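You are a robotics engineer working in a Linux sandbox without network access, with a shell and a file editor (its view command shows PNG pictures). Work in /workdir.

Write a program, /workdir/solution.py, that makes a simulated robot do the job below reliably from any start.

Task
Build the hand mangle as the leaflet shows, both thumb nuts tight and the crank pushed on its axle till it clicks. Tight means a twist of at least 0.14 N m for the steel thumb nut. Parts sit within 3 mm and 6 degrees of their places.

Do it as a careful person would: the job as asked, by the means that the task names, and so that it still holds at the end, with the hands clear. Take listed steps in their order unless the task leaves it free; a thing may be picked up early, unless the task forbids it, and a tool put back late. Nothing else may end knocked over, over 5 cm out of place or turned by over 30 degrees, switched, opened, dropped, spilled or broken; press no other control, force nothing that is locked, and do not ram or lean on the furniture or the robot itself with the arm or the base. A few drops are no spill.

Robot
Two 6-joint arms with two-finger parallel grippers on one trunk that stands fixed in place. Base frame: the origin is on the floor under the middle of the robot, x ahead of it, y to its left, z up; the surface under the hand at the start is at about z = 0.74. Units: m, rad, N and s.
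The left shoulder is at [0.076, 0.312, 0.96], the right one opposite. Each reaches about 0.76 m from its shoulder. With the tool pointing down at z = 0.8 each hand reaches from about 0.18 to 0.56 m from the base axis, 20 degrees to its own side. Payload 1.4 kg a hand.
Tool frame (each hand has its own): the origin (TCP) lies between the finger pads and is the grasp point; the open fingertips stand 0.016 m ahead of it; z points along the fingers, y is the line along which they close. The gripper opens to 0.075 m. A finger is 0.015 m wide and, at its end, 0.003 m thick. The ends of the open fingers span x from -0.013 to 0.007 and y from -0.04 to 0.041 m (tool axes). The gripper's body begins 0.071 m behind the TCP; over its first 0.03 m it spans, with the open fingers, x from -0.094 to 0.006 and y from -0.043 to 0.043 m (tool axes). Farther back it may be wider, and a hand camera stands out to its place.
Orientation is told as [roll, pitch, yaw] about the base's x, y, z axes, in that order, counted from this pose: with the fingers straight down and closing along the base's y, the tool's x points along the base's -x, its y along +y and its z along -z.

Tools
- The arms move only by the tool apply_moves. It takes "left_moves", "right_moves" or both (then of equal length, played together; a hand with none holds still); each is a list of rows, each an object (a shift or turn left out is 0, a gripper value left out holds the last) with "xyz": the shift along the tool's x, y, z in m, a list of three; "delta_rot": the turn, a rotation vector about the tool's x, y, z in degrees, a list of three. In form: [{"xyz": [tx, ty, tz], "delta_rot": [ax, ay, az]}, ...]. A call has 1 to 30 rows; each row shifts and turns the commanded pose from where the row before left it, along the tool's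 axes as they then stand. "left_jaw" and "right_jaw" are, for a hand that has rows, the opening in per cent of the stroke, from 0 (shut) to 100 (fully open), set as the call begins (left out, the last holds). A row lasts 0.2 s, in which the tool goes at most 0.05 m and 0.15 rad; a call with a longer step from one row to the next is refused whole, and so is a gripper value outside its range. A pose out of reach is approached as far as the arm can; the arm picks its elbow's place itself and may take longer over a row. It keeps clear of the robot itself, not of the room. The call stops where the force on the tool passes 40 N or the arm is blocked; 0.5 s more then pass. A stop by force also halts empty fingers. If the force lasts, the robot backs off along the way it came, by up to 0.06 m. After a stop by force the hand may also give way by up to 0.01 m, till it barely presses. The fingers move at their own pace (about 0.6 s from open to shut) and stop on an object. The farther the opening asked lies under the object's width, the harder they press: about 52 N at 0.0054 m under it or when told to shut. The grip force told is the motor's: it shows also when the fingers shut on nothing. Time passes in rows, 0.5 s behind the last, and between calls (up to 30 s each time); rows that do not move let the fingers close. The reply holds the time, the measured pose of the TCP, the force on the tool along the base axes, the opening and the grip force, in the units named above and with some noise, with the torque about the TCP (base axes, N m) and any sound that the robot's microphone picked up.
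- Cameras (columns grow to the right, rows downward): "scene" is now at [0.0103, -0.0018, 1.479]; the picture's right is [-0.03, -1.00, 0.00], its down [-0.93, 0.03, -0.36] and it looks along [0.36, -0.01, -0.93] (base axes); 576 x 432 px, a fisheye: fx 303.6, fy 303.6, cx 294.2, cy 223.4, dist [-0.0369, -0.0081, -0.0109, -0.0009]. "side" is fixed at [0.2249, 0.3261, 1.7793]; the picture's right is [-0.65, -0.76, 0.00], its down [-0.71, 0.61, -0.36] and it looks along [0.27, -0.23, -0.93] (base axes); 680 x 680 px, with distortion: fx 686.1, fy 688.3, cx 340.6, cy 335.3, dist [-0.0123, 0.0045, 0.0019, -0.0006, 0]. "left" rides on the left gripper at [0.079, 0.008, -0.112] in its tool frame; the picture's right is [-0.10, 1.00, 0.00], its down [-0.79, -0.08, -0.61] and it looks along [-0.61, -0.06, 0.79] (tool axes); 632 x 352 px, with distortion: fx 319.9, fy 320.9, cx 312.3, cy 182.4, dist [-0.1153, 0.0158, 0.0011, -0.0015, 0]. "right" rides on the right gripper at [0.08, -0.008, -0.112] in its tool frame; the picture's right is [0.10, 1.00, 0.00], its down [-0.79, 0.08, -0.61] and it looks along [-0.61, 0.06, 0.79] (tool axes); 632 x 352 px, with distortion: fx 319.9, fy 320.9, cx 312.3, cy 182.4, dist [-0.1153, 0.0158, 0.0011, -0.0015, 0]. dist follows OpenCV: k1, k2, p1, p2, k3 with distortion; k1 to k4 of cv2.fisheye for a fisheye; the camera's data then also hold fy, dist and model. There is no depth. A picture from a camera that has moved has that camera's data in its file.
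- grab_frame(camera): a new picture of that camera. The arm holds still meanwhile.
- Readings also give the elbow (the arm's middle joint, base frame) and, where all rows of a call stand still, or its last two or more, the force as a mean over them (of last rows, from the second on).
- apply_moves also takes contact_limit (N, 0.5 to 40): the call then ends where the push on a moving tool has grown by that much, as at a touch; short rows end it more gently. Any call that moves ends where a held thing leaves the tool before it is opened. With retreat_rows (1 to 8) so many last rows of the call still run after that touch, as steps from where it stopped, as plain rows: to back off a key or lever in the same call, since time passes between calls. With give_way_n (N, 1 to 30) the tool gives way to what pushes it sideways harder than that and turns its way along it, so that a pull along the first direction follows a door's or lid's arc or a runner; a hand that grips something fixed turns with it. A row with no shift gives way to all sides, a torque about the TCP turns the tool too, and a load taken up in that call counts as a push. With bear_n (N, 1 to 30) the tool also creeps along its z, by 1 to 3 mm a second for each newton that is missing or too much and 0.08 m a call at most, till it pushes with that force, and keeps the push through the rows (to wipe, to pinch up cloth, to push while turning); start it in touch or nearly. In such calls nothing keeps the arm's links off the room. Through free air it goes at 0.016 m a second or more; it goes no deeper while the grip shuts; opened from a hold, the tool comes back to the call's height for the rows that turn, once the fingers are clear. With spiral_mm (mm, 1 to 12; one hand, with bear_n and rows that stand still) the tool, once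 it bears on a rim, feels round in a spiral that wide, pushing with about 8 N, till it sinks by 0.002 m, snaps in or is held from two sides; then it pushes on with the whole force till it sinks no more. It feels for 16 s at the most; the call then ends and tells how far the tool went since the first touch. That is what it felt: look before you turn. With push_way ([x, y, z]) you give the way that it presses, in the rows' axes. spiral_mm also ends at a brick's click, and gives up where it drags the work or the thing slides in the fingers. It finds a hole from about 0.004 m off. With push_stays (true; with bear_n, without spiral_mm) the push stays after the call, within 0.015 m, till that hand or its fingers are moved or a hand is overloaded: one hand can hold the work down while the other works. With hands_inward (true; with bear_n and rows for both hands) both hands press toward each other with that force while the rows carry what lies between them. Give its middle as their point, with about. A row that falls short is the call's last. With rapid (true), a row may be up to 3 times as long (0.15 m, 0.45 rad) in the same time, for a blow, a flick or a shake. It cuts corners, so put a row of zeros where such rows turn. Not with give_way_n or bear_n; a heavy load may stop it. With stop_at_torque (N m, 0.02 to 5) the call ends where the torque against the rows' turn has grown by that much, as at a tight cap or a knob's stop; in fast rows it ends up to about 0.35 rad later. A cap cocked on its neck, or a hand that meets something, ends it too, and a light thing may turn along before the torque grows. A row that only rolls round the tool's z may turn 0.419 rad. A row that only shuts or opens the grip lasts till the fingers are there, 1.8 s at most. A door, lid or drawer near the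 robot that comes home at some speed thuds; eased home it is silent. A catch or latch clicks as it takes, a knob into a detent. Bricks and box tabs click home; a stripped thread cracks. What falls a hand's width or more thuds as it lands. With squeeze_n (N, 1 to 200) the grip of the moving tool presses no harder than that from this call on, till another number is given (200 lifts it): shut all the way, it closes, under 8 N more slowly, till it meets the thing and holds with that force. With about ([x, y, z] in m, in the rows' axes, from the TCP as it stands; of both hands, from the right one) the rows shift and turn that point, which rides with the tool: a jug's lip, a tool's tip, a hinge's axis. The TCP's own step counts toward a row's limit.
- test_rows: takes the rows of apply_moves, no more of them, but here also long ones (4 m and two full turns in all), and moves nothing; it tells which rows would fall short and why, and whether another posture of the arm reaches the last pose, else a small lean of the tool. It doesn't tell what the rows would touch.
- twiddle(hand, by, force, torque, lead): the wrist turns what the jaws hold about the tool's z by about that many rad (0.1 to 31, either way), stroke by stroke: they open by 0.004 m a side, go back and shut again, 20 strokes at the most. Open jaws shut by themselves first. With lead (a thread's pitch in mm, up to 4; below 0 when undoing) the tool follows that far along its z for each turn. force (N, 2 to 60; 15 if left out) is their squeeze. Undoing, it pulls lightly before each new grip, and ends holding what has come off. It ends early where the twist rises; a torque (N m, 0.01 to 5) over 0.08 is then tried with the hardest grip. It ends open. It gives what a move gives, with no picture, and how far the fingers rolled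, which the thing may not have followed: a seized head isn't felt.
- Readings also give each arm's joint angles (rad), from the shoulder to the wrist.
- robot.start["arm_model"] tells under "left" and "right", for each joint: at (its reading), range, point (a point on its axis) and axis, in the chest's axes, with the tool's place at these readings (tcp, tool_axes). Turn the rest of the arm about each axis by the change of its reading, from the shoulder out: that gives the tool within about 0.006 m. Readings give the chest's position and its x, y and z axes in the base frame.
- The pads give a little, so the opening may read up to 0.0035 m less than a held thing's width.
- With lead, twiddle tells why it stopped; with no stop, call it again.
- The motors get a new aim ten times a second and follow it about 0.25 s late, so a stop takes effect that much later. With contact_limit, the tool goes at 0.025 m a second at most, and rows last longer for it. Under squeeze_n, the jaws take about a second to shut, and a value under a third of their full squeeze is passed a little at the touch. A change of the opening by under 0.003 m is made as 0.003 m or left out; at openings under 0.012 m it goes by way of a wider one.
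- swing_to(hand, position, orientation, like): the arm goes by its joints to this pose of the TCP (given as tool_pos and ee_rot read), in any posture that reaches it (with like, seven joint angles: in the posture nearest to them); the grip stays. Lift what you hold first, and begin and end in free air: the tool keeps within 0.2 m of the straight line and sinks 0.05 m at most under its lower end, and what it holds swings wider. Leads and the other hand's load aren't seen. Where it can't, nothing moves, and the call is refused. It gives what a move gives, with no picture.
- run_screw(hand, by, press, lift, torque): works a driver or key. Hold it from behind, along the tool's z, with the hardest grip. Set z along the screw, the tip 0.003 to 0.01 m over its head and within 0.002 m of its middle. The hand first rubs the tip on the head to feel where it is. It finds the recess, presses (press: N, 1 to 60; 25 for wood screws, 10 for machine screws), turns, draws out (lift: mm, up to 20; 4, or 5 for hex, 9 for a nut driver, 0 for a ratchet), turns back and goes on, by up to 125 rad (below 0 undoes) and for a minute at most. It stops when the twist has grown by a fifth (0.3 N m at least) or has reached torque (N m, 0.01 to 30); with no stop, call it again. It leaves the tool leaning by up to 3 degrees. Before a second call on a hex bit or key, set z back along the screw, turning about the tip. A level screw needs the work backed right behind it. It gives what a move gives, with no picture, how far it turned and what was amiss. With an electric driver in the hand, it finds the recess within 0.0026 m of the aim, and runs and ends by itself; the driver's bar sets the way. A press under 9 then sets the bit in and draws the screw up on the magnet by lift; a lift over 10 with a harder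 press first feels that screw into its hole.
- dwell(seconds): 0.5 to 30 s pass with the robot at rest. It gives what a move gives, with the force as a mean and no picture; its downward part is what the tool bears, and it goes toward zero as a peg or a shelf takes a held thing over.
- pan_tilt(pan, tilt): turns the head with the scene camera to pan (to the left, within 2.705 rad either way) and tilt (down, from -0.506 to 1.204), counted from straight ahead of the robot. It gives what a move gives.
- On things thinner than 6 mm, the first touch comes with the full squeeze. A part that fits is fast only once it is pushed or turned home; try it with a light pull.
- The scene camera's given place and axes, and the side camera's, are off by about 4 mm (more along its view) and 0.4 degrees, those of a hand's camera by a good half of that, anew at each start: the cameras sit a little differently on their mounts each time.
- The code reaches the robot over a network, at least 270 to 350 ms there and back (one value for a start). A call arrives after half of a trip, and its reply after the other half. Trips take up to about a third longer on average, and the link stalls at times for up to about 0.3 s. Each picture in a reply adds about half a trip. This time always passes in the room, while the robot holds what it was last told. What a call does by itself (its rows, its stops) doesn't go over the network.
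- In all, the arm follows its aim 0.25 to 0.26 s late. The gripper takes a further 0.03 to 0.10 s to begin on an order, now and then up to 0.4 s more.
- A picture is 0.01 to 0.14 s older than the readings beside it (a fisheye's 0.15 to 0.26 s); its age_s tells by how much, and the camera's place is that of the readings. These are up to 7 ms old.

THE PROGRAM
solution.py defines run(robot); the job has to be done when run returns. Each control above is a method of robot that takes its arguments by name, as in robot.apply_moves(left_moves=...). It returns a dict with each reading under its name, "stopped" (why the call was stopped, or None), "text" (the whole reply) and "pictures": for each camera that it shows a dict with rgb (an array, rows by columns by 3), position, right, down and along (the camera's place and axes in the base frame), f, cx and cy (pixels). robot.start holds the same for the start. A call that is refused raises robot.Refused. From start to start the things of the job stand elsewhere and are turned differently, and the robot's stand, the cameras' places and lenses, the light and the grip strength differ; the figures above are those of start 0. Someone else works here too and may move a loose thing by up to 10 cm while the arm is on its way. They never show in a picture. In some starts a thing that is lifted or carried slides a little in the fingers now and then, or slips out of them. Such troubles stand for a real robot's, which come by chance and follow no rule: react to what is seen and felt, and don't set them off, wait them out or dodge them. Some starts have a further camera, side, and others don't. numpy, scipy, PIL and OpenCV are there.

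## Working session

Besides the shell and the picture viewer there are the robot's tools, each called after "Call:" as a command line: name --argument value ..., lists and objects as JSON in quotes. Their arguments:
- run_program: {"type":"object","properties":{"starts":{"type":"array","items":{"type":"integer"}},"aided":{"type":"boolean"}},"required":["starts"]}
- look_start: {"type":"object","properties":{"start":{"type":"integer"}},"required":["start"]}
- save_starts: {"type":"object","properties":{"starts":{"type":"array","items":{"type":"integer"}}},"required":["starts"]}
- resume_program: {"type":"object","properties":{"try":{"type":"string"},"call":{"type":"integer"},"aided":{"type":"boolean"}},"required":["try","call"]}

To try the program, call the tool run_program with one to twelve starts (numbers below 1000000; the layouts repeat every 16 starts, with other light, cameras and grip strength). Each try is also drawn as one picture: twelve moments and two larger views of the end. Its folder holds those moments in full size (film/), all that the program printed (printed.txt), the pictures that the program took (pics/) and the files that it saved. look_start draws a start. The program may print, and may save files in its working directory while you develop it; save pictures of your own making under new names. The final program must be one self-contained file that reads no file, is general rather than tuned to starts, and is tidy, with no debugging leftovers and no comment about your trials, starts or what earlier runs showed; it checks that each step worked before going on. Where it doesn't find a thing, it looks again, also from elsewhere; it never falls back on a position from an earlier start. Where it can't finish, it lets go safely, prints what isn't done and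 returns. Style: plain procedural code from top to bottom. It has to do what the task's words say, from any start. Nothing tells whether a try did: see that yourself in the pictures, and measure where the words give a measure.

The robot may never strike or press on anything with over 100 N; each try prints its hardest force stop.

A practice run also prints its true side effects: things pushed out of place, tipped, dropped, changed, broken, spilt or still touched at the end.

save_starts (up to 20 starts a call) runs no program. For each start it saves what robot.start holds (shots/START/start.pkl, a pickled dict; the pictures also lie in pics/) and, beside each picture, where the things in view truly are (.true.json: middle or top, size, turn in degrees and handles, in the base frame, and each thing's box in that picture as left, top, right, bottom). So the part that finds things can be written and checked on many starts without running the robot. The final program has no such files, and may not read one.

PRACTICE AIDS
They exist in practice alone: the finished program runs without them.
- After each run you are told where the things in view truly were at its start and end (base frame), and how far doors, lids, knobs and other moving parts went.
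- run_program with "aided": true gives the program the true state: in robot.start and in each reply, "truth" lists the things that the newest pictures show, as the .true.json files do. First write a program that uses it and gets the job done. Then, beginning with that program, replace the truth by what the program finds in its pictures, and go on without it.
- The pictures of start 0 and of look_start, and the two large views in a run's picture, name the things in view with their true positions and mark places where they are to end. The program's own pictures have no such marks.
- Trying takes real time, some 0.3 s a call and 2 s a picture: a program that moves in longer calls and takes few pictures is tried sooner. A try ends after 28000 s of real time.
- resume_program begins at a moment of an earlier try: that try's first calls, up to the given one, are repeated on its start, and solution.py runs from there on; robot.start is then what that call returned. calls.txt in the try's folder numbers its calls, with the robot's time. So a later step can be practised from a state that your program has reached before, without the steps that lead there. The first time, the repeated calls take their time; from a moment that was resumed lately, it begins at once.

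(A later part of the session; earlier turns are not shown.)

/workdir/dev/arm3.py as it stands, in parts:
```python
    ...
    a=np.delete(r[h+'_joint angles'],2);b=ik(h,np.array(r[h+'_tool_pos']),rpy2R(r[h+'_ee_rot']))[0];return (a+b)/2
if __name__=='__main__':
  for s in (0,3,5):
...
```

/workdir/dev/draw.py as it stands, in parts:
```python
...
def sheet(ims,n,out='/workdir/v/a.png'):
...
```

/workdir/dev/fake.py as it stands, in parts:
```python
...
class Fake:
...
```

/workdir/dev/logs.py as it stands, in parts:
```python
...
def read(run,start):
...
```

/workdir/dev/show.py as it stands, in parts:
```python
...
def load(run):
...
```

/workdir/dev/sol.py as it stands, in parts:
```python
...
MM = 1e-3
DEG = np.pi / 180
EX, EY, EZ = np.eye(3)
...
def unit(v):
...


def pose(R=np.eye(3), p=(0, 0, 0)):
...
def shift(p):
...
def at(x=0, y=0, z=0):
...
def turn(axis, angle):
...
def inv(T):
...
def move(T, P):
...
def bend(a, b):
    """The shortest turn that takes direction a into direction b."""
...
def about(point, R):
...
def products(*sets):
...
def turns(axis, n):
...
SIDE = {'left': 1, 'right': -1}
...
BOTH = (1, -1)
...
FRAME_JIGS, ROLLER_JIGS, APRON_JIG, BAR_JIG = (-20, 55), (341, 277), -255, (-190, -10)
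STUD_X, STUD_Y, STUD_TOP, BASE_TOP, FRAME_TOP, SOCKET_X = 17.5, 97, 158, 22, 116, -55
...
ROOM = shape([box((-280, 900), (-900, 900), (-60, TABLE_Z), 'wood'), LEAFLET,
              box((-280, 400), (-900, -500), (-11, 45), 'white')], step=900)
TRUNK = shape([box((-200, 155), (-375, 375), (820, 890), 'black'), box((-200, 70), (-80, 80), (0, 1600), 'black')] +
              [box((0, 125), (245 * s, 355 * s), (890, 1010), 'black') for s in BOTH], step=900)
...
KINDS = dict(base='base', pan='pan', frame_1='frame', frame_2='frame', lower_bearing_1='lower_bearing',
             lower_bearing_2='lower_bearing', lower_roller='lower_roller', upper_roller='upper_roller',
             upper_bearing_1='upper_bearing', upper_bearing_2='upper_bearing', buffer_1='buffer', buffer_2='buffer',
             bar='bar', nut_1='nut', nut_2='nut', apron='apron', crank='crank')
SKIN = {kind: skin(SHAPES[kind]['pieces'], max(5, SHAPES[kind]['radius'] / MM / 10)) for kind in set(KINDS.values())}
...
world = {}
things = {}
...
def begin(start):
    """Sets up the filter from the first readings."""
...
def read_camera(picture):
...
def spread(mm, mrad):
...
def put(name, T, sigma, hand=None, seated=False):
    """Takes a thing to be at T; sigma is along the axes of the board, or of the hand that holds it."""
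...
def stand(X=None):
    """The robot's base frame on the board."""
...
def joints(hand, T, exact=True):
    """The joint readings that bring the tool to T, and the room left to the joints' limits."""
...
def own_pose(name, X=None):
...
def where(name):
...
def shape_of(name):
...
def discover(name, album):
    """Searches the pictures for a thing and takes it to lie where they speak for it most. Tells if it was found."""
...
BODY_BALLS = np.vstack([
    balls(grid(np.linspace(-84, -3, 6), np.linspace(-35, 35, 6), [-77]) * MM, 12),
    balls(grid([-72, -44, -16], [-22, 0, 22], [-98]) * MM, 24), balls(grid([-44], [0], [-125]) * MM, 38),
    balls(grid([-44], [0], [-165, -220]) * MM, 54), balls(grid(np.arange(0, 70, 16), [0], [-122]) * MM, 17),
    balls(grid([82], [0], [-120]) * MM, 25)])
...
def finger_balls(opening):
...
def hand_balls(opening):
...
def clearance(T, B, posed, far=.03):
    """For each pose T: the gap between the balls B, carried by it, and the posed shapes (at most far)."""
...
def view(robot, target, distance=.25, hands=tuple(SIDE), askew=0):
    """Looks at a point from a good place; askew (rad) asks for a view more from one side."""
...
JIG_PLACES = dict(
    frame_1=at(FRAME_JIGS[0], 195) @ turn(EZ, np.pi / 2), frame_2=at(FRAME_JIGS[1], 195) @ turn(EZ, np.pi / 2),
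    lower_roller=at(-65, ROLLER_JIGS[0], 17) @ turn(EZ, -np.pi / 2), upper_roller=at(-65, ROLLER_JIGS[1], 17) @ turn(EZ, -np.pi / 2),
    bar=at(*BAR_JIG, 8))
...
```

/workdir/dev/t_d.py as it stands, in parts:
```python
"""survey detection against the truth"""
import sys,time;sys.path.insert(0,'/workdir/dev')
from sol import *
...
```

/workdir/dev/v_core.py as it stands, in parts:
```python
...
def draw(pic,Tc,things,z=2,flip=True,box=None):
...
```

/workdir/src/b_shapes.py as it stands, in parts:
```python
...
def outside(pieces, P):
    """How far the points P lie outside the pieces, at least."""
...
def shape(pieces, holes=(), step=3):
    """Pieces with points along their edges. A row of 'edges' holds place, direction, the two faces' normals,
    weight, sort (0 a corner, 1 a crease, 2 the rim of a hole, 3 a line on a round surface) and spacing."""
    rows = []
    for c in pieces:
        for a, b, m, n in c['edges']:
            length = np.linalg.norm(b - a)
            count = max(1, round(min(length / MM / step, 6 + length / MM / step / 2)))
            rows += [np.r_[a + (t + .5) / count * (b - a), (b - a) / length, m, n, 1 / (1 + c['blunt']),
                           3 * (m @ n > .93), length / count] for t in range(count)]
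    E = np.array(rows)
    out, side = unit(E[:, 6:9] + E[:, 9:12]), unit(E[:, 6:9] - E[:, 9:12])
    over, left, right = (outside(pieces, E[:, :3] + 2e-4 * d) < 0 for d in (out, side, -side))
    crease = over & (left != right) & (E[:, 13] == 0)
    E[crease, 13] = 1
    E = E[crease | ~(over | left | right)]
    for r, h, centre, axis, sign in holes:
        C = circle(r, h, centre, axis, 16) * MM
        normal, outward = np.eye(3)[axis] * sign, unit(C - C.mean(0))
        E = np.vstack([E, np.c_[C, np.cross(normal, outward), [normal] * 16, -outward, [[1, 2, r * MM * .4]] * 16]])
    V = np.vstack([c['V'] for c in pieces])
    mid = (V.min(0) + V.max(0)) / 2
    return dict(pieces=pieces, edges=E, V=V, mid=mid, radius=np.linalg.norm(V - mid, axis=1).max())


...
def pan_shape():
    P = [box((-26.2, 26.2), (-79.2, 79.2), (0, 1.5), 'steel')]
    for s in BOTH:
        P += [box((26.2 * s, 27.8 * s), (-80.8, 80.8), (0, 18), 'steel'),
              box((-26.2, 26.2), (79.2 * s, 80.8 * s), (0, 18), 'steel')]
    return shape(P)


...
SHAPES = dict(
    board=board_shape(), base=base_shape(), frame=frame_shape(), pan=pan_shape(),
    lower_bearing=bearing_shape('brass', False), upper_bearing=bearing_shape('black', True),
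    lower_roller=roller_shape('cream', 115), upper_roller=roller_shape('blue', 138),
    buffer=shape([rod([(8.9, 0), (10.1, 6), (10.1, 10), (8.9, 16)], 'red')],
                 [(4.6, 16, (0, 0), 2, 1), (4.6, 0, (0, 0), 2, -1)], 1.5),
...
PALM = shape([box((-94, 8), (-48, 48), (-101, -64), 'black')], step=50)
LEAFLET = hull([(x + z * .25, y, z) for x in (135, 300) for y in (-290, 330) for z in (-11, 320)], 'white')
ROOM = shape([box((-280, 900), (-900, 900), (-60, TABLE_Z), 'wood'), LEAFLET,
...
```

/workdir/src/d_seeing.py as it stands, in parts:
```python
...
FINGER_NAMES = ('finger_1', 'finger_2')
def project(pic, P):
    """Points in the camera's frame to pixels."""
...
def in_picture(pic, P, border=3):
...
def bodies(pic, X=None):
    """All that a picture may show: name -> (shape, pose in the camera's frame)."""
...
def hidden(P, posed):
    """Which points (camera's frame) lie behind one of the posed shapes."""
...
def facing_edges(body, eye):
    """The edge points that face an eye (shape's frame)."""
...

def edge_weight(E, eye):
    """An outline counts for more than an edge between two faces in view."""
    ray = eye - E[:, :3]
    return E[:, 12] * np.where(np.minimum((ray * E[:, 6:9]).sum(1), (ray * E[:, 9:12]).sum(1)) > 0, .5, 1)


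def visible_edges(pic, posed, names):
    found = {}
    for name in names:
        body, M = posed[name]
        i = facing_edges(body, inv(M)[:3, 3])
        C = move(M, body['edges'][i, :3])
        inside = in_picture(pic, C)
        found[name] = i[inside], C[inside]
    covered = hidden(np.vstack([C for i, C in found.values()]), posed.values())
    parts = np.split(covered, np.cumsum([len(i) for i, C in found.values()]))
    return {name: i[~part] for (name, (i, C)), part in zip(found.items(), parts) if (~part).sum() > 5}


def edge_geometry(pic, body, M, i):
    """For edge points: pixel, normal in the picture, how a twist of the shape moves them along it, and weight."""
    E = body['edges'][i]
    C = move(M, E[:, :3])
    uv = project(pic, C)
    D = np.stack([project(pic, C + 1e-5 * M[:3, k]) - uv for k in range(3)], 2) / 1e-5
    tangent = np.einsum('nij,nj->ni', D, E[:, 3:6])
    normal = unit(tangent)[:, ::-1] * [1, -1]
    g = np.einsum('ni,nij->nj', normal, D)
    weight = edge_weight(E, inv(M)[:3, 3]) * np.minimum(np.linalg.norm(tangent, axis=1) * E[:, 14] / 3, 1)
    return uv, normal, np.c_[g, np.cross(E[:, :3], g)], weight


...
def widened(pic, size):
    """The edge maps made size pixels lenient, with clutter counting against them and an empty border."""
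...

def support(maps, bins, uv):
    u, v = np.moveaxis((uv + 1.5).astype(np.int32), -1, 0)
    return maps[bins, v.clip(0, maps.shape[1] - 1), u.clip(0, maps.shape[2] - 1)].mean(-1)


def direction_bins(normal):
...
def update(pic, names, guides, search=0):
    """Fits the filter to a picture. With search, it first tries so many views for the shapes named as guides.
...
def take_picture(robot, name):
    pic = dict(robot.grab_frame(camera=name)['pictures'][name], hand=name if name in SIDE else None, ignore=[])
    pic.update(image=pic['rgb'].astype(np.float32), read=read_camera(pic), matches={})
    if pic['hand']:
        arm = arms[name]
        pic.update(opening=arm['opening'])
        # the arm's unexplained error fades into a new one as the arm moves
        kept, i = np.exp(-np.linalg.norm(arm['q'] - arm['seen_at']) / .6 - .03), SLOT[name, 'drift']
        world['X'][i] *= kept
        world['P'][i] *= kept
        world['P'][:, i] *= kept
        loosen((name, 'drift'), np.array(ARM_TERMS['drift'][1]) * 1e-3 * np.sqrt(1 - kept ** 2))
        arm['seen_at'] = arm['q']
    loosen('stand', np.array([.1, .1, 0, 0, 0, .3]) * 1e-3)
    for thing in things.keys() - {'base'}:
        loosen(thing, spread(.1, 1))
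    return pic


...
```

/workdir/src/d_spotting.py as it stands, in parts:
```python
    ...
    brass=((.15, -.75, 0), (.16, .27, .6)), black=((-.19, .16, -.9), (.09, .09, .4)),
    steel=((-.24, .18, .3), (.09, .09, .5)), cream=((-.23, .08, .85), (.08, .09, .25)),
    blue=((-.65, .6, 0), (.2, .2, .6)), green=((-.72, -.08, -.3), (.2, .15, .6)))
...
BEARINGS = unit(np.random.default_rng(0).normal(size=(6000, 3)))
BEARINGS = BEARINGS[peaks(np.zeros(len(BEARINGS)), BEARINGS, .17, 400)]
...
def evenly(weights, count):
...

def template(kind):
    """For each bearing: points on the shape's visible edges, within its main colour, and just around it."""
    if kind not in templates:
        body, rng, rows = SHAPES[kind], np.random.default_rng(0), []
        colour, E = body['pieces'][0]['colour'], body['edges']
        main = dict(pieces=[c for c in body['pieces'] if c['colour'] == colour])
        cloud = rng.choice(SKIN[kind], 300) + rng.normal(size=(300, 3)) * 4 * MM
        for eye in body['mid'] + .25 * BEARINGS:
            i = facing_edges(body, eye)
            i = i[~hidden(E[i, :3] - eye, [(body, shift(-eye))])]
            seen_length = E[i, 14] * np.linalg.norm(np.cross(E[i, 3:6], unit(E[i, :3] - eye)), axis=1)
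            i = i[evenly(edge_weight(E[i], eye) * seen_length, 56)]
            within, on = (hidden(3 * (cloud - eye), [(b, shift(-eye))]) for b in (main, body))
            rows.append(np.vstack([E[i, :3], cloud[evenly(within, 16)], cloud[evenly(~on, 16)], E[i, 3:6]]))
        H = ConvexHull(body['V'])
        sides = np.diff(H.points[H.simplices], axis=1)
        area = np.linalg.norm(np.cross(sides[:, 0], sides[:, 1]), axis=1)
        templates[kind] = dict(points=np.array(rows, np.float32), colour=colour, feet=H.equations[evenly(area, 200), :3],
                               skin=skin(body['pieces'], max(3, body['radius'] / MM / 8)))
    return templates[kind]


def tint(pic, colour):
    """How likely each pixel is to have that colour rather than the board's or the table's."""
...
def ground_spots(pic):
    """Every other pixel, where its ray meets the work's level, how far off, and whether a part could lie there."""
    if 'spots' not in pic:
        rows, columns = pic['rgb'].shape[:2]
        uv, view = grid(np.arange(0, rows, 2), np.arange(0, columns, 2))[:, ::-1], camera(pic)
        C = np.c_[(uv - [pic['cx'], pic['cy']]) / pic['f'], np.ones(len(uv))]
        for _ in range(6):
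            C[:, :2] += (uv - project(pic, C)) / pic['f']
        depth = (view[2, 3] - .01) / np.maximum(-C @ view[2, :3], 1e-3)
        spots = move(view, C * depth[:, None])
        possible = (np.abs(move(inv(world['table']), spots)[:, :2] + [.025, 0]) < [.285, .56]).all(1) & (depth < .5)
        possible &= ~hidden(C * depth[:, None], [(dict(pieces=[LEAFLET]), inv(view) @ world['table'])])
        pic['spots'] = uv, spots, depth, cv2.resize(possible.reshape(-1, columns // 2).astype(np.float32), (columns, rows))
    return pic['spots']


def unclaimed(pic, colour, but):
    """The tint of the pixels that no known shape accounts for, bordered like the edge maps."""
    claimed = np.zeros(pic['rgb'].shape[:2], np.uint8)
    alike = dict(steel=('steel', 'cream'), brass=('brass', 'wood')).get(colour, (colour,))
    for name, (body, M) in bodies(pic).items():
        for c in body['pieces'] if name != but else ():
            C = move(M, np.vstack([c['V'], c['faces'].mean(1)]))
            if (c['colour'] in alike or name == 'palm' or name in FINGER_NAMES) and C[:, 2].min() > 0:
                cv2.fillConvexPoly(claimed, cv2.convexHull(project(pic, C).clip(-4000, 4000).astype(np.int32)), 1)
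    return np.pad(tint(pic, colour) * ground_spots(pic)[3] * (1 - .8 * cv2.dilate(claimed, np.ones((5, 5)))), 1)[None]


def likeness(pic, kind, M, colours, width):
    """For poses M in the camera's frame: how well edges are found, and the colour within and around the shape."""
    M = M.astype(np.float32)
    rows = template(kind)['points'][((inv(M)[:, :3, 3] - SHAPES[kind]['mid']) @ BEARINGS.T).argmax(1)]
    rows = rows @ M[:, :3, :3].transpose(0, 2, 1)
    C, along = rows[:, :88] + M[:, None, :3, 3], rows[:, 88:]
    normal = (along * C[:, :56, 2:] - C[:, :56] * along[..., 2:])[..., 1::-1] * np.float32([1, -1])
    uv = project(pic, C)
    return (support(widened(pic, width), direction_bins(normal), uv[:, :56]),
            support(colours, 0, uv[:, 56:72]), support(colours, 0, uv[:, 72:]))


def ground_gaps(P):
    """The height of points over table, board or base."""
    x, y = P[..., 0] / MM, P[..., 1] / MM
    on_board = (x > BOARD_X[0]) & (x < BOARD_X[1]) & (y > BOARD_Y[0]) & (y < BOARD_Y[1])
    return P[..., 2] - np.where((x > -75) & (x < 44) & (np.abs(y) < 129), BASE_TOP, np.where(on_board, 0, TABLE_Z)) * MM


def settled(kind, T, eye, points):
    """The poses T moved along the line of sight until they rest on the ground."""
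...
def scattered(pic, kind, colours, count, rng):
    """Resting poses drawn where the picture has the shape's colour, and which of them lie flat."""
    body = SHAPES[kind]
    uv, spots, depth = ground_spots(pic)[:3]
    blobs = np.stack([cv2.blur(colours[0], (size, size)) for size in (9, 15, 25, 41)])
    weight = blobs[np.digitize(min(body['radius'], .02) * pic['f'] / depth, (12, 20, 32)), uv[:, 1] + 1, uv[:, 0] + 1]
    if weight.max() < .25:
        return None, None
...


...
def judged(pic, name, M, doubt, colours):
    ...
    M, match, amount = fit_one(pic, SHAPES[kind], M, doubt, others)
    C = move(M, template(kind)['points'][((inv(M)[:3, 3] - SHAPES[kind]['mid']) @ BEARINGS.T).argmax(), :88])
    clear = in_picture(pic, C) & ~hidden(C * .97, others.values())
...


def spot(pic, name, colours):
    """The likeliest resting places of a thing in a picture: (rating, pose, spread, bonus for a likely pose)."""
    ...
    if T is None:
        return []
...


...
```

View /workdir/v/a.png

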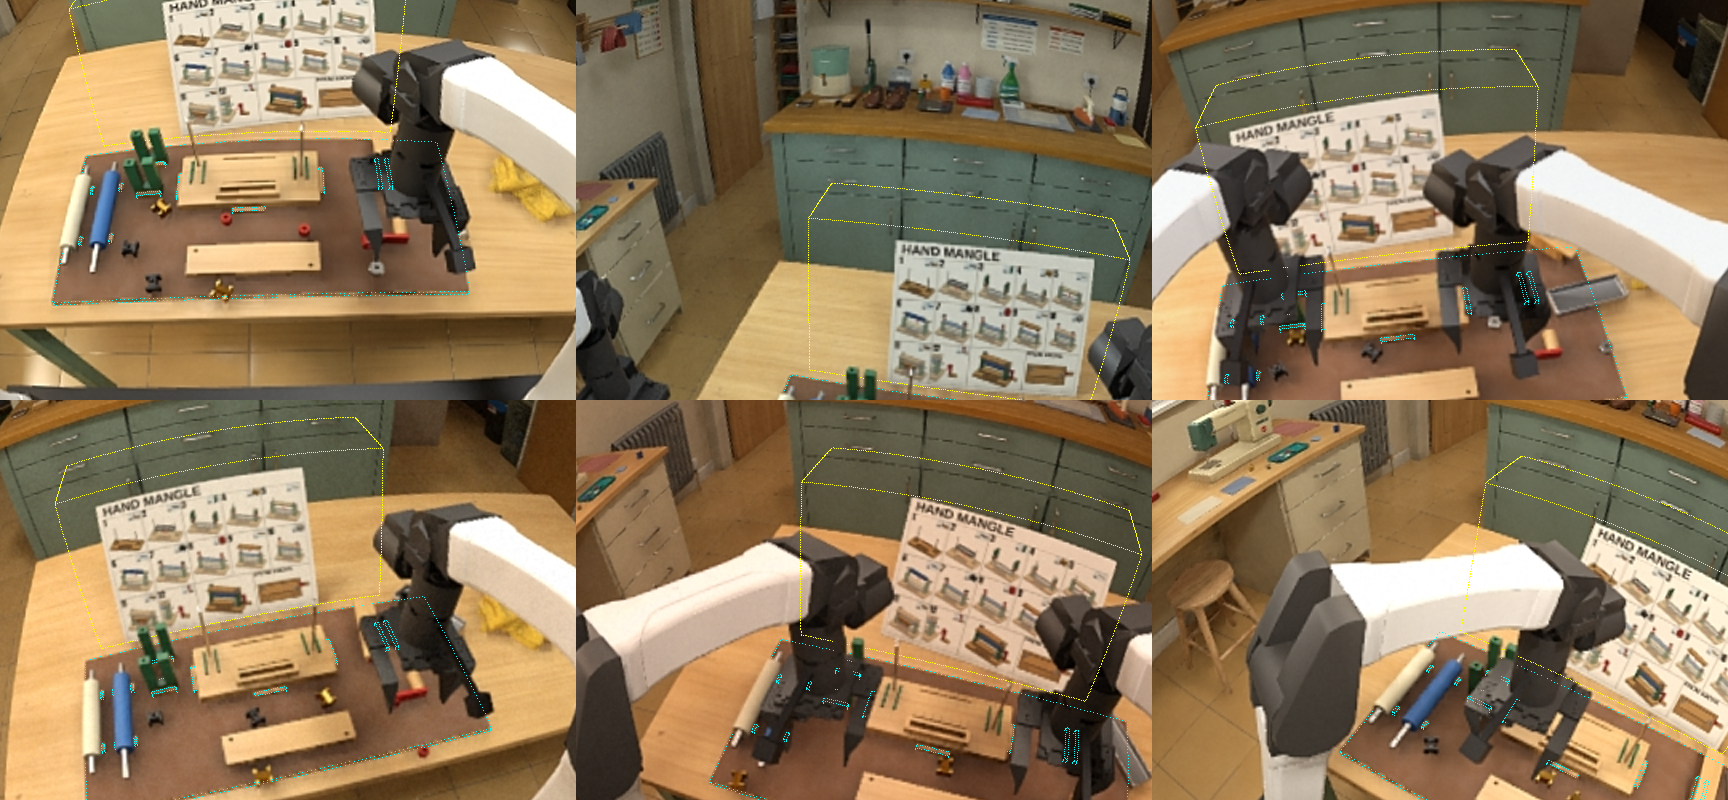

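View /workdir/v/b.png

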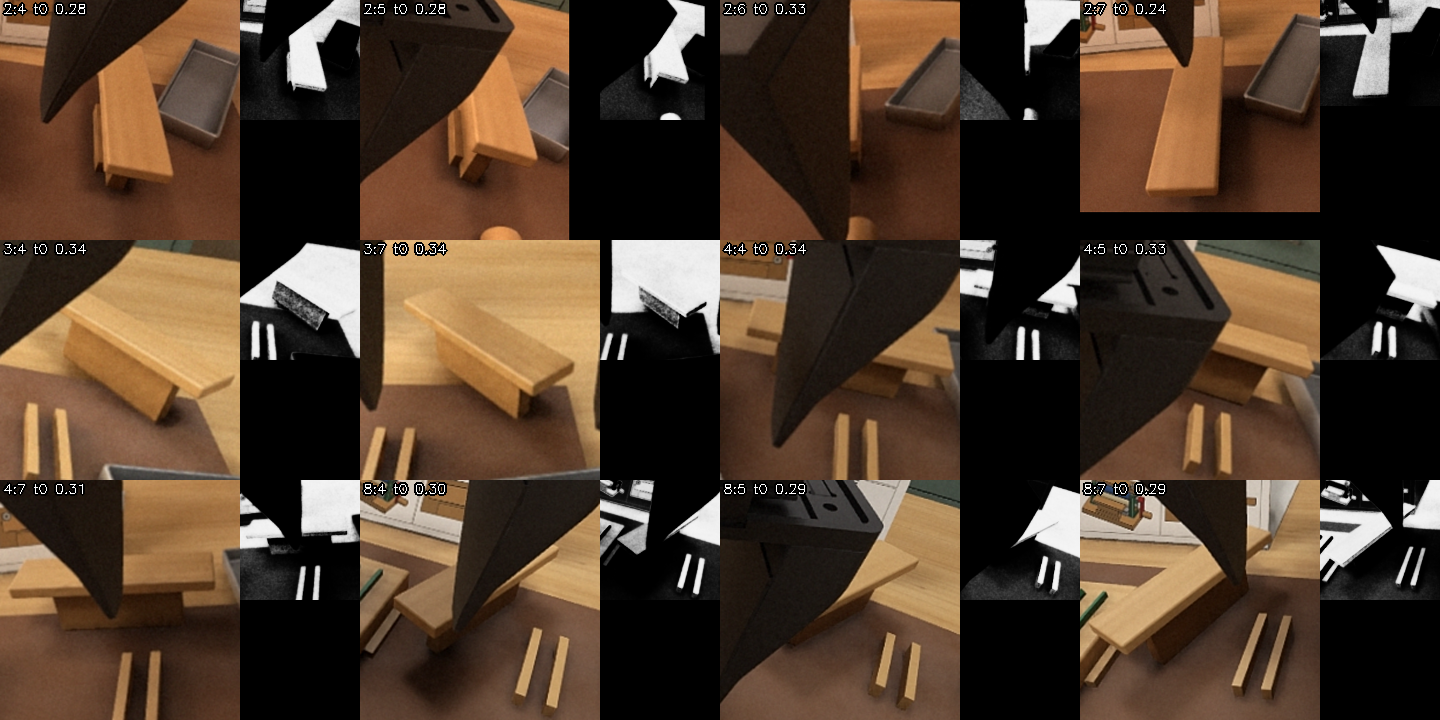

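```bash
cd /workdir && python3 - <<'E'
p='src/b_shapes.py';s=open(p).read()
s=s.replace("""    weight, sort (0 a corner, 1 a crease, 2 the rim of a hole, 3 a line on a round surface) and spacing.\"\"\"""",
"""    weight, sort (0 a corner, 1 a crease, 2 the rim of a hole, 3 a line on a round surface), spacing and gloss.\"\"\"""")
s=s.replace("3 * (m @ n > .93), length / count] for","3 * (m @ n > .93), length / count, c['colour'] == 'steel'] for")
s=s.replace("[[1, 2, r * MM * .4]] * 16","[[1, 2, r * MM * .4, 0]] * 16")
s=s.replace("(0, 1.5), 'steel')","(0, 1.5), 'grey')").replace("(0, 18), 'steel')","(0, 18), 'grey')")
s=s.replace("for x in (135, 300) for y in (-290, 330)","for x in (122, 300) for y in (-290, 330)")
open(p,'w').write(s)
p='src/d_seeing.py';s=open(p).read()
a=s.index("def edge_weight");b=s.index("def visible_edges")
s=s[:a]+'''def edge_weight(E, eye):
    """An outline counts for more than an edge between two faces in view."""
    ray = eye - E[:, :3]
    return E[:, 12] * np.where(np.minimum((ray * E[:, 6:9]).sum(1), (ray * E[:, 9:12]).sum(1)) > 0, .5, 1)


def lit(upward):
    """Glossy steel stands out where it faces up; elsewhere it mirrors what it lies on."""
    return np.clip(.15 + 2 * upward, .15, 1)


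'''+s[b:]
s=s.replace("""    return uv, normal, np.c_[g, np.cross(E[:, :3], g)], weight
""","""    weight *= lit(unit(E[:, 6:9] + E[:, 9:12]) @ (pic['up'] @ M[:3, :3]) + 2 * (1 - E[:, 15]))
    return uv, normal, np.c_[g, np.cross(E[:, :3], g)], weight
""")
s=s.replace("""    pic.update(image=pic['rgb'].astype(np.float32), read=read_camera(pic), matches={})""","""    pic.update(image=pic['rgb'].astype(np.float32), read=read_camera(pic), up=read_camera(pic)[2, :3], matches={})""")
s=s.replace("""def support(maps, bins, uv):
    u, v = np.moveaxis((uv + 1.5).astype(np.int32), -1, 0)
    return maps[bins, v.clip(0, maps.shape[1] - 1), u.clip(0, maps.shape[2] - 1)].mean(-1)
""","""def support(maps, bins, uv, weights=None):
    u, v = np.moveaxis((uv + 1.5).astype(np.int32), -1, 0)
    return np.average(maps[bins, v.clip(0, maps.shape[1] - 1), u.clip(0, maps.shape[2] - 1)], -1, weights)
""")
open(p,'w').write(s)

p='src/d_spotting.py';s=open(p).read()
s=s.replace("steel=((-.24, .18, .3), (.09, .09, .5)), cream","steel=((-.24, .18, .4), (.09, .09, .6)), grey=((-.25, .2, .2), (.09, .09, .4)),\n    cream")
a=s.index("def template(");b=s.index("        H = ConvexHull(body['V'])")
s=s[:a]+'''def template(kind):
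    """For each bearing: points on the shape's visible edges, on its main colour and just around it, with directions."""
    if kind not in templates:
        body, rng, rows = SHAPES[kind], np.random.default_rng(0), []
        colour, E = body['pieces'][0]['colour'], body['edges']
        faces = np.concatenate([c['faces'] for c in body['pieces'] if c['colour'] == colour])
        normals = np.cross(faces[:, 1] - faces[:, 0], faces[:, 2] - faces[:, 0])
        chosen = evenly(np.linalg.norm(normals, axis=1), 400)
        surface, normals = np.einsum('ni,nij->nj', rng.dirichlet([1, 1, 1], 400), faces[chosen]), unit(normals[chosen])
        normals *= np.sign(outside(body['pieces'], surface + 1e-4 * normals))[:, None]
        cloud = rng.choice(SKIN[kind], 300) + rng.normal(size=(300, 3)) * 4 * MM
        for eye in body['mid'] + .25 * BEARINGS:
            posed = [(body, shift(-eye))]
            i = facing_edges(body, eye)
            i = i[~hidden(E[i, :3] - eye, posed)]
            i = i[evenly(edge_weight(E[i], eye) * E[i, 14] * np.linalg.norm(np.cross(E[i, 3:6], unit(E[i, :3] - eye)), axis=1), 56)]
            j = evenly(~hidden(surface - eye, posed) * np.abs(normals @ unit(eye - body['mid'])) + 1e-9, 16)
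            rows.append(np.vstack([E[i, :3], surface[j], cloud[evenly(~hidden(3 * (cloud - eye), posed), 16)],
                                   E[i, 3:6], unit(E[i, 6:9] + E[i, 9:12]), normals[j]]))
'''+s[b:]
a=s.index("def unclaimed");b=s.index("def ground_gaps")
s=s[:a]+'''def unclaimed(pic, colour, but):
    """Two maps of a colour's tint where no known shape accounts for it; the second also leaves out the table's."""
    claimed = np.zeros(pic['rgb'].shape[:2], np.uint8)
    alike = dict(steel=('grey', 'cream', 'black'), grey=('steel', 'cream', 'black'), brass=('wood',)).get(colour, ()) + (colour,)
    for name, (body, M) in bodies(pic).items():
        for c in body['pieces'] if name != but else ():
            C = move(M, np.vstack([c['V'], c['faces'].mean(1)]))
            if (c['colour'] in alike or name == 'palm' or name in FINGER_NAMES) and C[:, 2].min() > 0:
                cv2.fillConvexPoly(claimed, cv2.convexHull(project(pic, C).clip(-4000, 4000).astype(np.int32)), 1)
    possible, on_board = ground_spots(pic)[3:]
    tinted = tint(pic, colour) * possible * (1 - .8 * cv2.dilate(claimed, np.ones((5, 5))))
    return np.pad([tinted, tinted * (on_board if colour == 'wood' else 1)], ((0, 0), (1, 1), (1, 1)))


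def posed_template(pic, kind, M):
    """For poses M in the camera's frame: the template's points, its edges' directions and the points' weights."""
    M = M.astype(np.float32)
    rows = template(kind)['points'][((inv(M)[:, :3, 3] - SHAPES[kind]['mid']) @ BEARINGS.T).argmax(1)]
    rows = rows @ M[:, :3, :3].transpose(0, 2, 1)
    return rows[:, :88] + M[:, None, :3, 3], rows[:, 88:144], lit(rows[:, 144:] @ pic['up'])


def likeness(pic, kind, M, colours, width):
    """For poses M in the camera's frame: how well edges are found, and the colour within and around the shape."""
    C, along, weights = posed_template(pic, kind, M)
    normal = (along * C[:, :56, 2:] - C[:, :56] * along[..., 2:])[..., 1::-1] * np.float32([1, -1])
    uv = project(pic, C)
    return (support(widened(pic, width), direction_bins(normal), uv[:, :56], weights[:, :56] if kind == 'nut' else None),
            support(colours, 0, uv[:, 56:72], weights[:, 56:]), support(colours, 1, uv[:, 72:]))


'''+s[b:]
s=s.replace("""        pic['spots'] = uv, spots, depth, cv2.resize(possible.reshape(-1, columns // 2).astype(np.float32), (columns, rows))
""","""        on_board = ground_gaps(move(view, C * (depth * view[2, 3] / (view[2, 3] - .01))[:, None])) < .005
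        pic['spots'] = uv, spots, depth, *(cv2.resize(np.float32(mask.reshape(-1, columns // 2)), (columns, rows))
                                           for mask in (possible, on_board))
""")
a=s.index("    C = move(M, template(kind)['points']");b=s.index("def spot(")
s=s[:a]+'''    C, along, weights = (part[0] for part in posed_template(pic, kind, M[None]))
    uv, clear = project(pic, C), in_picture(pic, C) & ~hidden(C * .97, others.values())
    within = support(colours, 0, uv[56:72], weights[56:] * clear[56:72] + 1e-3)
    around = support(colours, 1, uv[72:], clear[72:] + 1e-3)
    return M, match + .4 * within - .3 * around, clear[:56].mean() ** 2 * min(np.sqrt(amount / 60), 1.5)


'''+s[b:]
s=s.replace("blobs = np.stack([cv2.blur(colours[0], (size, size))","blobs = np.stack([cv2.blur(.4 * colours[0] + .6 * colours[1], (size, size))")
open(p,'w').write(s)
E
./mk; (python3 dev/t_d.py a 1 2 3 4 5 & python3 dev/t_d.py b 6 8 9 10 11; wait); python3 -c "
import sys,pickle;sys.path.insert(0,'dev');import draw
draw.sheet([r for f in 'ab' for r in pickle.load(open(f'dev/det{f}.pkl','rb'))][:48],8)"
```

```text
1286 solution.py
6 38s pan 1.98, apr 0.88, cra 1.74, upp 2.69, upp 2.66, low 3.00, low 2.22, nut_1 NOT FOUND 0.07, nut_2 NOT FOUND 0.07, buf 2.32, buf 0.37
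1 39s pan 1.69, apron NOT FOUND 0.09, cra 1.56, upp 3.23, upp 0.90, low 3.32, low 1.22, nut 1.22/0.16, nut 0.38/0.16, buf 1.27, buf 1.02
8 35s pan 1.01/0.32, apr 0.51, cra 2.24, upp 2.32, upp 0.54, low 2.02, low 0.66, nut 0.87, nut 0.54, buf 2.29, buf 0.44
2 39s pan 1.23, apr 0.37, cra 1.55, upp 1.14, upp 0.97, low 0.76, low 0.65, nut 0.61/0.20, nut 0.20/0.20 [d453 t0/0 y62], buf 2.34, buf 1.20
9 39s pan 0.99 [d1 t180/0 y-0], apr 0.65, cra 1.58, upp 1.15, upp 0.68, low 1.74, low 0.84, nut 1.06, nut_2 NOT FOUND 0.00, buf 2.05, buf 0.47
3 41s pan 1.14, apr 0.28, cra 1.45, upp 2.41, upp 2.33, low 1.93, low 1.06, nut 1.83, nut 0.46, buf 1.27, buf 0.58
10 37s pan 0.55, apr 1.06, cra 1.67, upp 1.47, upp 1.29, low 2.89, low 1.01, nut 0.48, nut_2 NOT FOUND 0.02, buf 1.32, buf 0.81
4 39s pan 1.21, apr 0.20/0.20 [d217 t0/0 y-89], cra 1.71, upp 2.88, upp 1.54, low 2.98, low 1.11, nut 1.59, nut 0.37, buf 3.08, buffer_2 NOT FOUND 0.04
11 44s pan 1.03, apr 0.92/0.19, cra 1.81, upp 2.12, upp 0.88, low 2.03, low 1.21, nut 1.30, nut_2 NOT FOUND 0.09, buf 1.07, buf 0.61
5 38s pan 0.93/0.17, apr 0.63 [d5 t0/0 y1], cra 1.68, upp 1.72, upp 0.61, low 1.95, low 1.52, nut_1 NOT FOUND 0.04, nut_2 NOT FOUND 0.04, buf 0.93, buf 0.45
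```

```bash
cd /workdir
cat > src/f_planning.py <<'E'
# ---------------------------------------------------------------- where the parts go, and how to hold them

def pair(kind, z, x=0, flip=0):
    return [(kind, at(x, STUD_Y, z)), (kind, at(-x, -STUD_Y, z) @ turn(EZ, flip))]


# The leaflet's steps, in their order.
SEATS = [('pan', at(z=BASE_TOP)), *pair('frame', BASE_TOP, flip=np.pi), *pair('lower_bearing', 44),
         ('lower_roller', at(z=64.5)), ('upper_roller', at(z=98.5)), *pair('upper_bearing', 100.4), *pair('buffer', 119),
         ('bar', at(z=135)), *pair('nut', 149, STUD_X), ('apron', at(SOCKET_X, 0, BASE_TOP)), ('crank', at(0, -117, 98.5))]
# How far before its seat a part first meets its guides, and how far before it the fingers may let go (mm).
ENTRY = dict(pan=6, frame=136, lower_bearing=72, lower_roller=57.5, upper_roller=23.5, upper_bearing=15.6, buffer=9,
             bar=23, nut=9, apron=14, crank=21)
LET_GO = dict(lower_bearing=(0, 10, 22, 36), upper_bearing=(0, 4, 7), crank=(8,))
SYMMETRY = dict(dict.fromkeys(('pan', 'lower_bearing', 'upper_bearing', 'bar', 'apron'), turns(EZ, 2)),
                frame=turns(EZ, 1), crank=turns(EZ, 1), nut=turns(EZ, 24), upper_roller=turns(EY, 36),
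                lower_roller=products(turns(EZ, 2), turns(EY, 36)),
                buffer=products(turns(EZ, 24), about(8 * MM * EZ, turns(EX, 2))))
# A pinch: its point, the line that the fingers close along, the width there, and how much less it is liked.
BEARING_PINCHES = ([((x, 0, z), EY, 26, (z - 9) / 30 + abs(x) / 40) for x in (-5, 0, 5) for z in (9, 12, 15, 18)] +
                   [((0, y, z), EX, 26, .2 + (z - 9) / 30) for y in (-10, 10) for z in (9, 12, 15)])
ROLLER_PINCHES = [((0, y, 0), EX, 34, abs(y) / 120) for y in range(-60, 61, 20)]
PINCHES = dict(
    pan=[((0, y, z), EX, 55.6, abs(y) / 200 + z / 100) for y in range(-60, 61, 20) for z in (12, 16)] +
        [((x, y, 13), EY, 1.6, .5) for x in (-10, 10) for y in (-80, 80)] +
        [((x, y, 13), EX, 1.6, .4 + abs(y) / 300) for x in (-27, 27) for y in (-55, 0, 55)],
    frame=[((0, 0, z), EX, 56, .1) for z in (60, 80)] + [((x, 0, z), EY, 15.6, 0) for x in (-18, 18) for z in (55, 70, 82)],
    lower_bearing=BEARING_PINCHES, upper_bearing=BEARING_PINCHES, lower_roller=ROLLER_PINCHES, upper_roller=ROLLER_PINCHES,
    buffer=[((0, 0, z), EY, 20.2, (z - 8) / 20) for z in (8, 10, 12)] + [((0, 0, 8), EZ, 16, .2)],
    bar=[((0, y, z), EX, 54, abs(y) / 150) for y in range(-60, 61, 20) for z in (7, 10)],
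    nut=[((0, 0, z), EY, 24, (z - 11) / 30) for z in (11, 13)] + [((0, 0, 8.5), EZ, 17, .3)],
    apron=[((0, y, 51.6), turn(EY, a * DEG)[:3, 0], 39.6, abs(y) / 200 + abs(a) / 100)
           for y in range(-60, 61, 20) for a in (-28, -20, -12, 0, 12, 20, 28)] + [((0, y, 25), EX, 12, .3) for y in (-42, 42)],
    crank=[((0, -15, z), EY, 6.7, .1) for z in (-25, -35)] + [((0, -10.5, 0), EY, 21, .3)] +
          [((0, y, -60), EZ, 24, .1) for y in (-32, -45)] + [((0, -10, 0), EX, 24, 0), ((0, -15, -35), EX, 23.2, 0)],
    base=[((STUD_X * s, STUD_Y * s, z), turn(EZ, a * DEG)[:3, 1], 6, z / 300) for s in BOTH for z in (45, 60) for a in (-30, -15, 0, 15, 30)] +
         [((x + 12.4 * s, 195, 9), EY, 48, 0) for x in FRAME_JIGS for s in BOTH] +
         [((x, APRON_JIG, 9), EY, 26.8, 0) for x in (-25, 0)])
PINCH_AT, OPEN_WIDER, RELEASE_WIDER = 10 * MM, 14 * MM, 7 * MM
grasp_lists = {}


def grasps(kind):
    """The tool poses in a shape's frame at which the fingers fit round it, with widths and dislikes."""
    if kind not in grasp_lists:
        rows = []
        for point, axis, width, dislike in PINCHES[kind]:
            ways = products(bend(EY, axis), turns(EY, 36), turns(EZ, 2))
            G = at(*point) @ ways @ shift(-PINCH_AT * EZ)
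            fits = np.min([clearance(G @ shift(-back * EZ), hand_balls(min(width * MM + OPEN_WIDER, .075)),
                                     [(SHAPES[kind], at())], .005) for back in (0, .015)], axis=0) > .002
            fits &= clearance(G, finger_balls(width * MM + .002), [(SHAPES[kind], at())], .005) > -.0005
            rows += [(g, width * MM, dislike) for g in G[fits]]
        grasp_lists[kind] = [np.array(column) for column in zip(*rows)]
    return grasp_lists[kind]


def way_in(kind):
    return EY if kind == 'crank' else -EZ


def seat_poses(kind, seat):
    return seat @ (turns(EY, 24) if kind == 'crank' else SYMMETRY[kind])


def ease(hand, T, openings, posed, later=None):
    """Rates runs of tool poses T[run, step]: 1 for ample reach and room, below 0 where it can't be done.
    With later, the board is thought of as moved by that pose."""
    room = joints(hand, T if later is None else later @ T, False)[1].min(1)
    score = np.minimum(room - .03, 0) - 1
    for step in range(T.shape[1]):
        live = (room > .03) & (score > 0 if step else True)
        for opening in np.unique(openings[live, step]):
            i = np.flatnonzero(live & (openings[:, step] == opening))
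            gap = clearance(T[i, step], BODY_BALLS, posed, .01) / .01
            gap[gap > 0] = np.minimum(gap[gap > 0], clearance(T[i[gap > 0], step], finger_balls(opening), posed, .004) / .004)
            score[i] = np.minimum(score[i], gap) if step else np.minimum(gap, (room[i] - .03) / .12)
    return score


def pick_ease(hand, T, width, posed, later=None):
    """Rates taking hold at the tool poses T: coming in along the fingers, and lifting."""
    runs = np.stack([T, T @ at(z=-25), at(z=25) @ T], 1)
    return ease(hand, runs, np.minimum(width[:, None] + [OPEN_WIDER, OPEN_WIDER, 0], .075), posed, later)


def seat_ease(hand, kind, T, width, posed, later=None):
    """Rates the tool poses T at a part's seat, and tells how far before the seat to let go."""
    scores, drops, way = [], np.array(LET_GO.get(kind, [0])) * MM, way_in(kind)
    for drop in drops:
        end, entry = shift(-way * drop) @ T, shift(-way * (ENTRY[kind] + 14) * MM) @ T
        runs = np.stack([end, end @ at(z=-25), shift(-way * (ENTRY[kind] * MM + drop) / 2) @ T, entry], 1)
        score = ease(hand, runs, width[:, None] + [RELEASE_WIDER, RELEASE_WIDER, 0, 0], posed, later)
        scores.append(np.where(score > 0, score * (1 - drop / .05), score))
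    return np.max(scores, axis=0), drops[np.argmax(scores, axis=0)]


def surroundings(but, later=None, built=0):
    """The obstacles but one thing; with built, as they will be when so many steps are done."""
    back = at() if later is None else inv(later)
    posed = [(ROOM, back @ world['table']), (TRUNK, back @ stand()), (SHAPES['board'], at())]
    done = [kind for kind, seat in SEATS[:built]]
    posed += [(shape_of(name), own_pose(name)) for name, thing in things.items() if name != but and not thing['hand']
              and (KINDS[name] not in done or KINDS[name] == KINDS.get(but) and not thing['seated'])]
    return posed + [(SHAPES[kind], seat) for kind, seat in SEATS[:built]]


def pick_table(hand, name, later=None):
    """For each grasp: its rating where the thing lies now, and the best of its like tool poses."""
    G, width, dislike = grasps(KINDS[name])
    T = (own_pose(name) @ SYMMETRY[KINDS[name]])[None] @ G[:, None]
    score = np.full(T.shape[:2], -1.)
    down = T[..., 2, 2] < -.2
    score[down] = pick_ease(hand, T[down], np.broadcast_to(width[:, None], down.shape)[down], surroundings(name, later), later)
    best = (score - .2 * strain(hand, T, later)).argmax(1)
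    return score[np.arange(len(G)), best], T[np.arange(len(G)), best]


def strain(hand, T, later=None):
    """How far the wrist is from its middle, and the tool from pointing down."""
    q = joints(hand, T if later is None else later @ T, False)[0]
    return .15 * q[..., 5] ** 2 + .3 * (q[..., 4] - np.pi / 2) ** 2 + 1 + T[..., 2, 2]


def seat_table(hand, name, step, later=None):
    """For each grasp: its rating at the step's seat, the best of its like tool poses, and the gap to let go at."""
    kind, seat = SEATS[step]
    G, width, dislike = grasps(kind)
    T = seat_poses(kind, seat)[None] @ G[:, None]
    score, drop = np.full(T.shape[:2], -1.), np.zeros(T.shape[:2])
    down = T[..., 2, 2] < (-.999 if kind == 'nut' else -.2)
    score[down], drop[down] = seat_ease(hand, kind, T[down], np.broadcast_to(width[:, None], down.shape)[down],
                                        surroundings(name, later, step), later)
    best = np.arange(len(G)), (score - .2 * strain(hand, T, later)).argmax(1)
    return score[best], T[best], drop[best]


def together(*scores):
    low = np.min(scores, axis=0)
    return np.where(low > 0, np.sqrt(np.abs(low)) + .3 * np.mean(scores, axis=0), low - 5)


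def direct_plan(name, step, later=None):
    """The best way to take a thing from where it lies straight to the step's seat."""
    G, width, dislike = grasps(KINDS[name])
    plans = []
    for hand in SIDE:
        taking, take = pick_table(hand, name, later)
        setting, goal, drop = seat_table(hand, name, step, later)
        score = together(taking, setting) - .5 * dislike - .1 * strain(hand, goal, later) - .05 * strain(hand, take, later)
        j = score.argmax()
        plans.append(dict(score=score[j], hand=hand, take=take[j], width=width[j], goal=goal[j], drop=drop[j],
                          parts=(taking[j], setting[j], setting.max())))
    return max(plans, key=lambda plan: plan['score'])


E
./mk; cat > dev/t_h.py <<'E'
"""seat feasibility for a board pose"""
import sys,time;sys.path.insert(0,'/workdir/dev')
from sol import *
import sol,fake
np.set_printoptions(precision=2,suppress=True,linewidth=200)
def setup(x,y,yaw=0):
    begin(fake.Fake(0).start);world['stand']=inv(at(x,y,751)@turn(EZ,yaw*DEG));put('base',at(),spread(.01,.01))
    world['table']=inv(at(x-570,y)@turn(EZ,yaw*DEG))
    for n,T in JIG_PLACES.items(): put(n,T,spread(1,1))
    put('crank',at(-167,-210,12)@turn(EZ,np.pi/2)@turn(EY,np.pi/2),spread(1,1))
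    put('apron',at(0,-255)@turn(EZ,np.pi/2),spread(1,1));put('pan',at(0,-335)@turn(EZ,np.pi/2),spread(1,1))
if __name__=='__main__':
  t=time.time()
  for k in PINCHES: grasps(k)
  print({k:len(v[0]) for k,v in grasp_lists.items()},time.time()-t)
  for x,y,yaw in eval(sys.argv[1]):
    setup(x,y,yaw);out=[];t=time.time()
    for step,(kind,seat) in enumerate(SEATS):
        name=[n for n in KINDS if KINDS[n]==kind and not(n in things and things[n]['seated'])][0]
        s='%s '%kind[:1+6*('_' in kind)]+'/'.join('%.1f'%max(seat_table(h,name,step)[0].max(),-.1) for h in SIDE)
        if name in things:
            p=direct_plan(name,step);s+='(%s %.2f)'%(p['hand'][0],max(p['score'],-1))
        put(name,seat,spread(1,1),seated=True);out.append(s.replace('-0.1','-'))
    print(x,y,yaw,'%.0fs'%(time.time()-t),' '.join(out),flush=True)
E
python3 dev/t_h.py "[(445,28,0),(425,28,0),(465,28,0),(445,28,-12),(445,0,0)]"
```

```text
1442 solution.py
{'pan': 924, 'frame': 510, 'lower_bearing': 1296, 'upper_bearing': 1296, 'lower_roller': 328, 'upper_roller': 304, 'buffer': 288, 'bar': 660, 'nut': 216, 'apron': 2216, 'crank': 309, 'base': 888} 0.9762709140777588
445 28 0 8s p 0.9/0.7(r 0.74) f 1.0/1.0(l 1.26) f 1.0/1.0(l 1.22) lower_b 1.0/1.0 lower_b 0.9/0.9 lower_r 1.0/1.0(l 1.28) upper_r 1.0/1.0(l 0.82) upper_b 0.9/0.8 upper_b 0.8/0.9 b 1.0/0.9 b 0.9/1.0 b 1.0/1.0(l 1.27) n 1.0/- n -/1.0 a 1.0/1.0(r 1.10) c 0.8/0.8(r 1.10)
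425 28 0 7s p 0.9/0.9(r 0.96) f 1.0/1.0(l 1.27) f 1.0/1.0(l 1.22) lower_b 1.0/1.0 lower_b 0.9/1.0 lower_r 1.0/1.0(l 1.28) upper_r 1.0/1.0(l 0.67) upper_b 0.9/0.8 upper_b 0.9/0.9 b 1.0/0.9 b 0.9/1.0 b 1.0/1.0(l 1.28) n 1.0/- n -/1.0 a 1.0/1.0(r 1.10) c 0.8/0.8(r 1.10)
465 28 0 7s p 0.9/0.7(r 0.74) f 1.0/1.0(l 1.26) f 1.0/1.0(l 1.22) lower_b 1.0/1.0 lower_b 0.9/0.9 lower_r 1.0/1.0(l 1.28) upper_r 1.0/1.0(l 0.92) upper_b 0.9/0.8 upper_b 0.8/0.9 b 1.0/0.9 b 0.9/1.0 b 1.0/1.0(l 1.27) n 0.6/- n -/0.6 a 1.0/1.0(r 1.09) c 0.8/0.8(r 1.10)
445 28 -12 8s p 0.9/0.7(r 0.75) f 1.0/1.0(l 1.27) f 1.0/1.0(l 0.93) lower_b 1.0/0.9 lower_b 0.9/1.0 lower_r 1.0/1.0(l 1.28) upper_r 1.0/1.0(l 1.25) upper_b 0.9/0.8 upper_b 0.9/0.9 b 1.0/0.9 b 1.0/1.0 b 1.0/1.0(r 1.28) n 0.6/- n -/1.0 a 1.0/1.0(r 1.10) c 0.8/0.8(r 1.10)
445 0 0 8s p 0.9/0.9(r 0.95) f 1.0/1.0(l 1.26) f 1.0/1.0(l 1.22) lower_b 1.0/1.0 lower_b 0.9/0.9 lower_r 1.0/1.0(l 1.29) upper_r 1.0/1.0(l 0.62) upper_b 0.9/0.8 upper_b 0.8/0.9 b 1.0/1.0 b 0.9/1.0 b 1.0/1.0(l 1.27) n 0.7/- n -/1.0 a 1.0/1.0(r 1.09) c 0.8/0.8(r 1.09)
```

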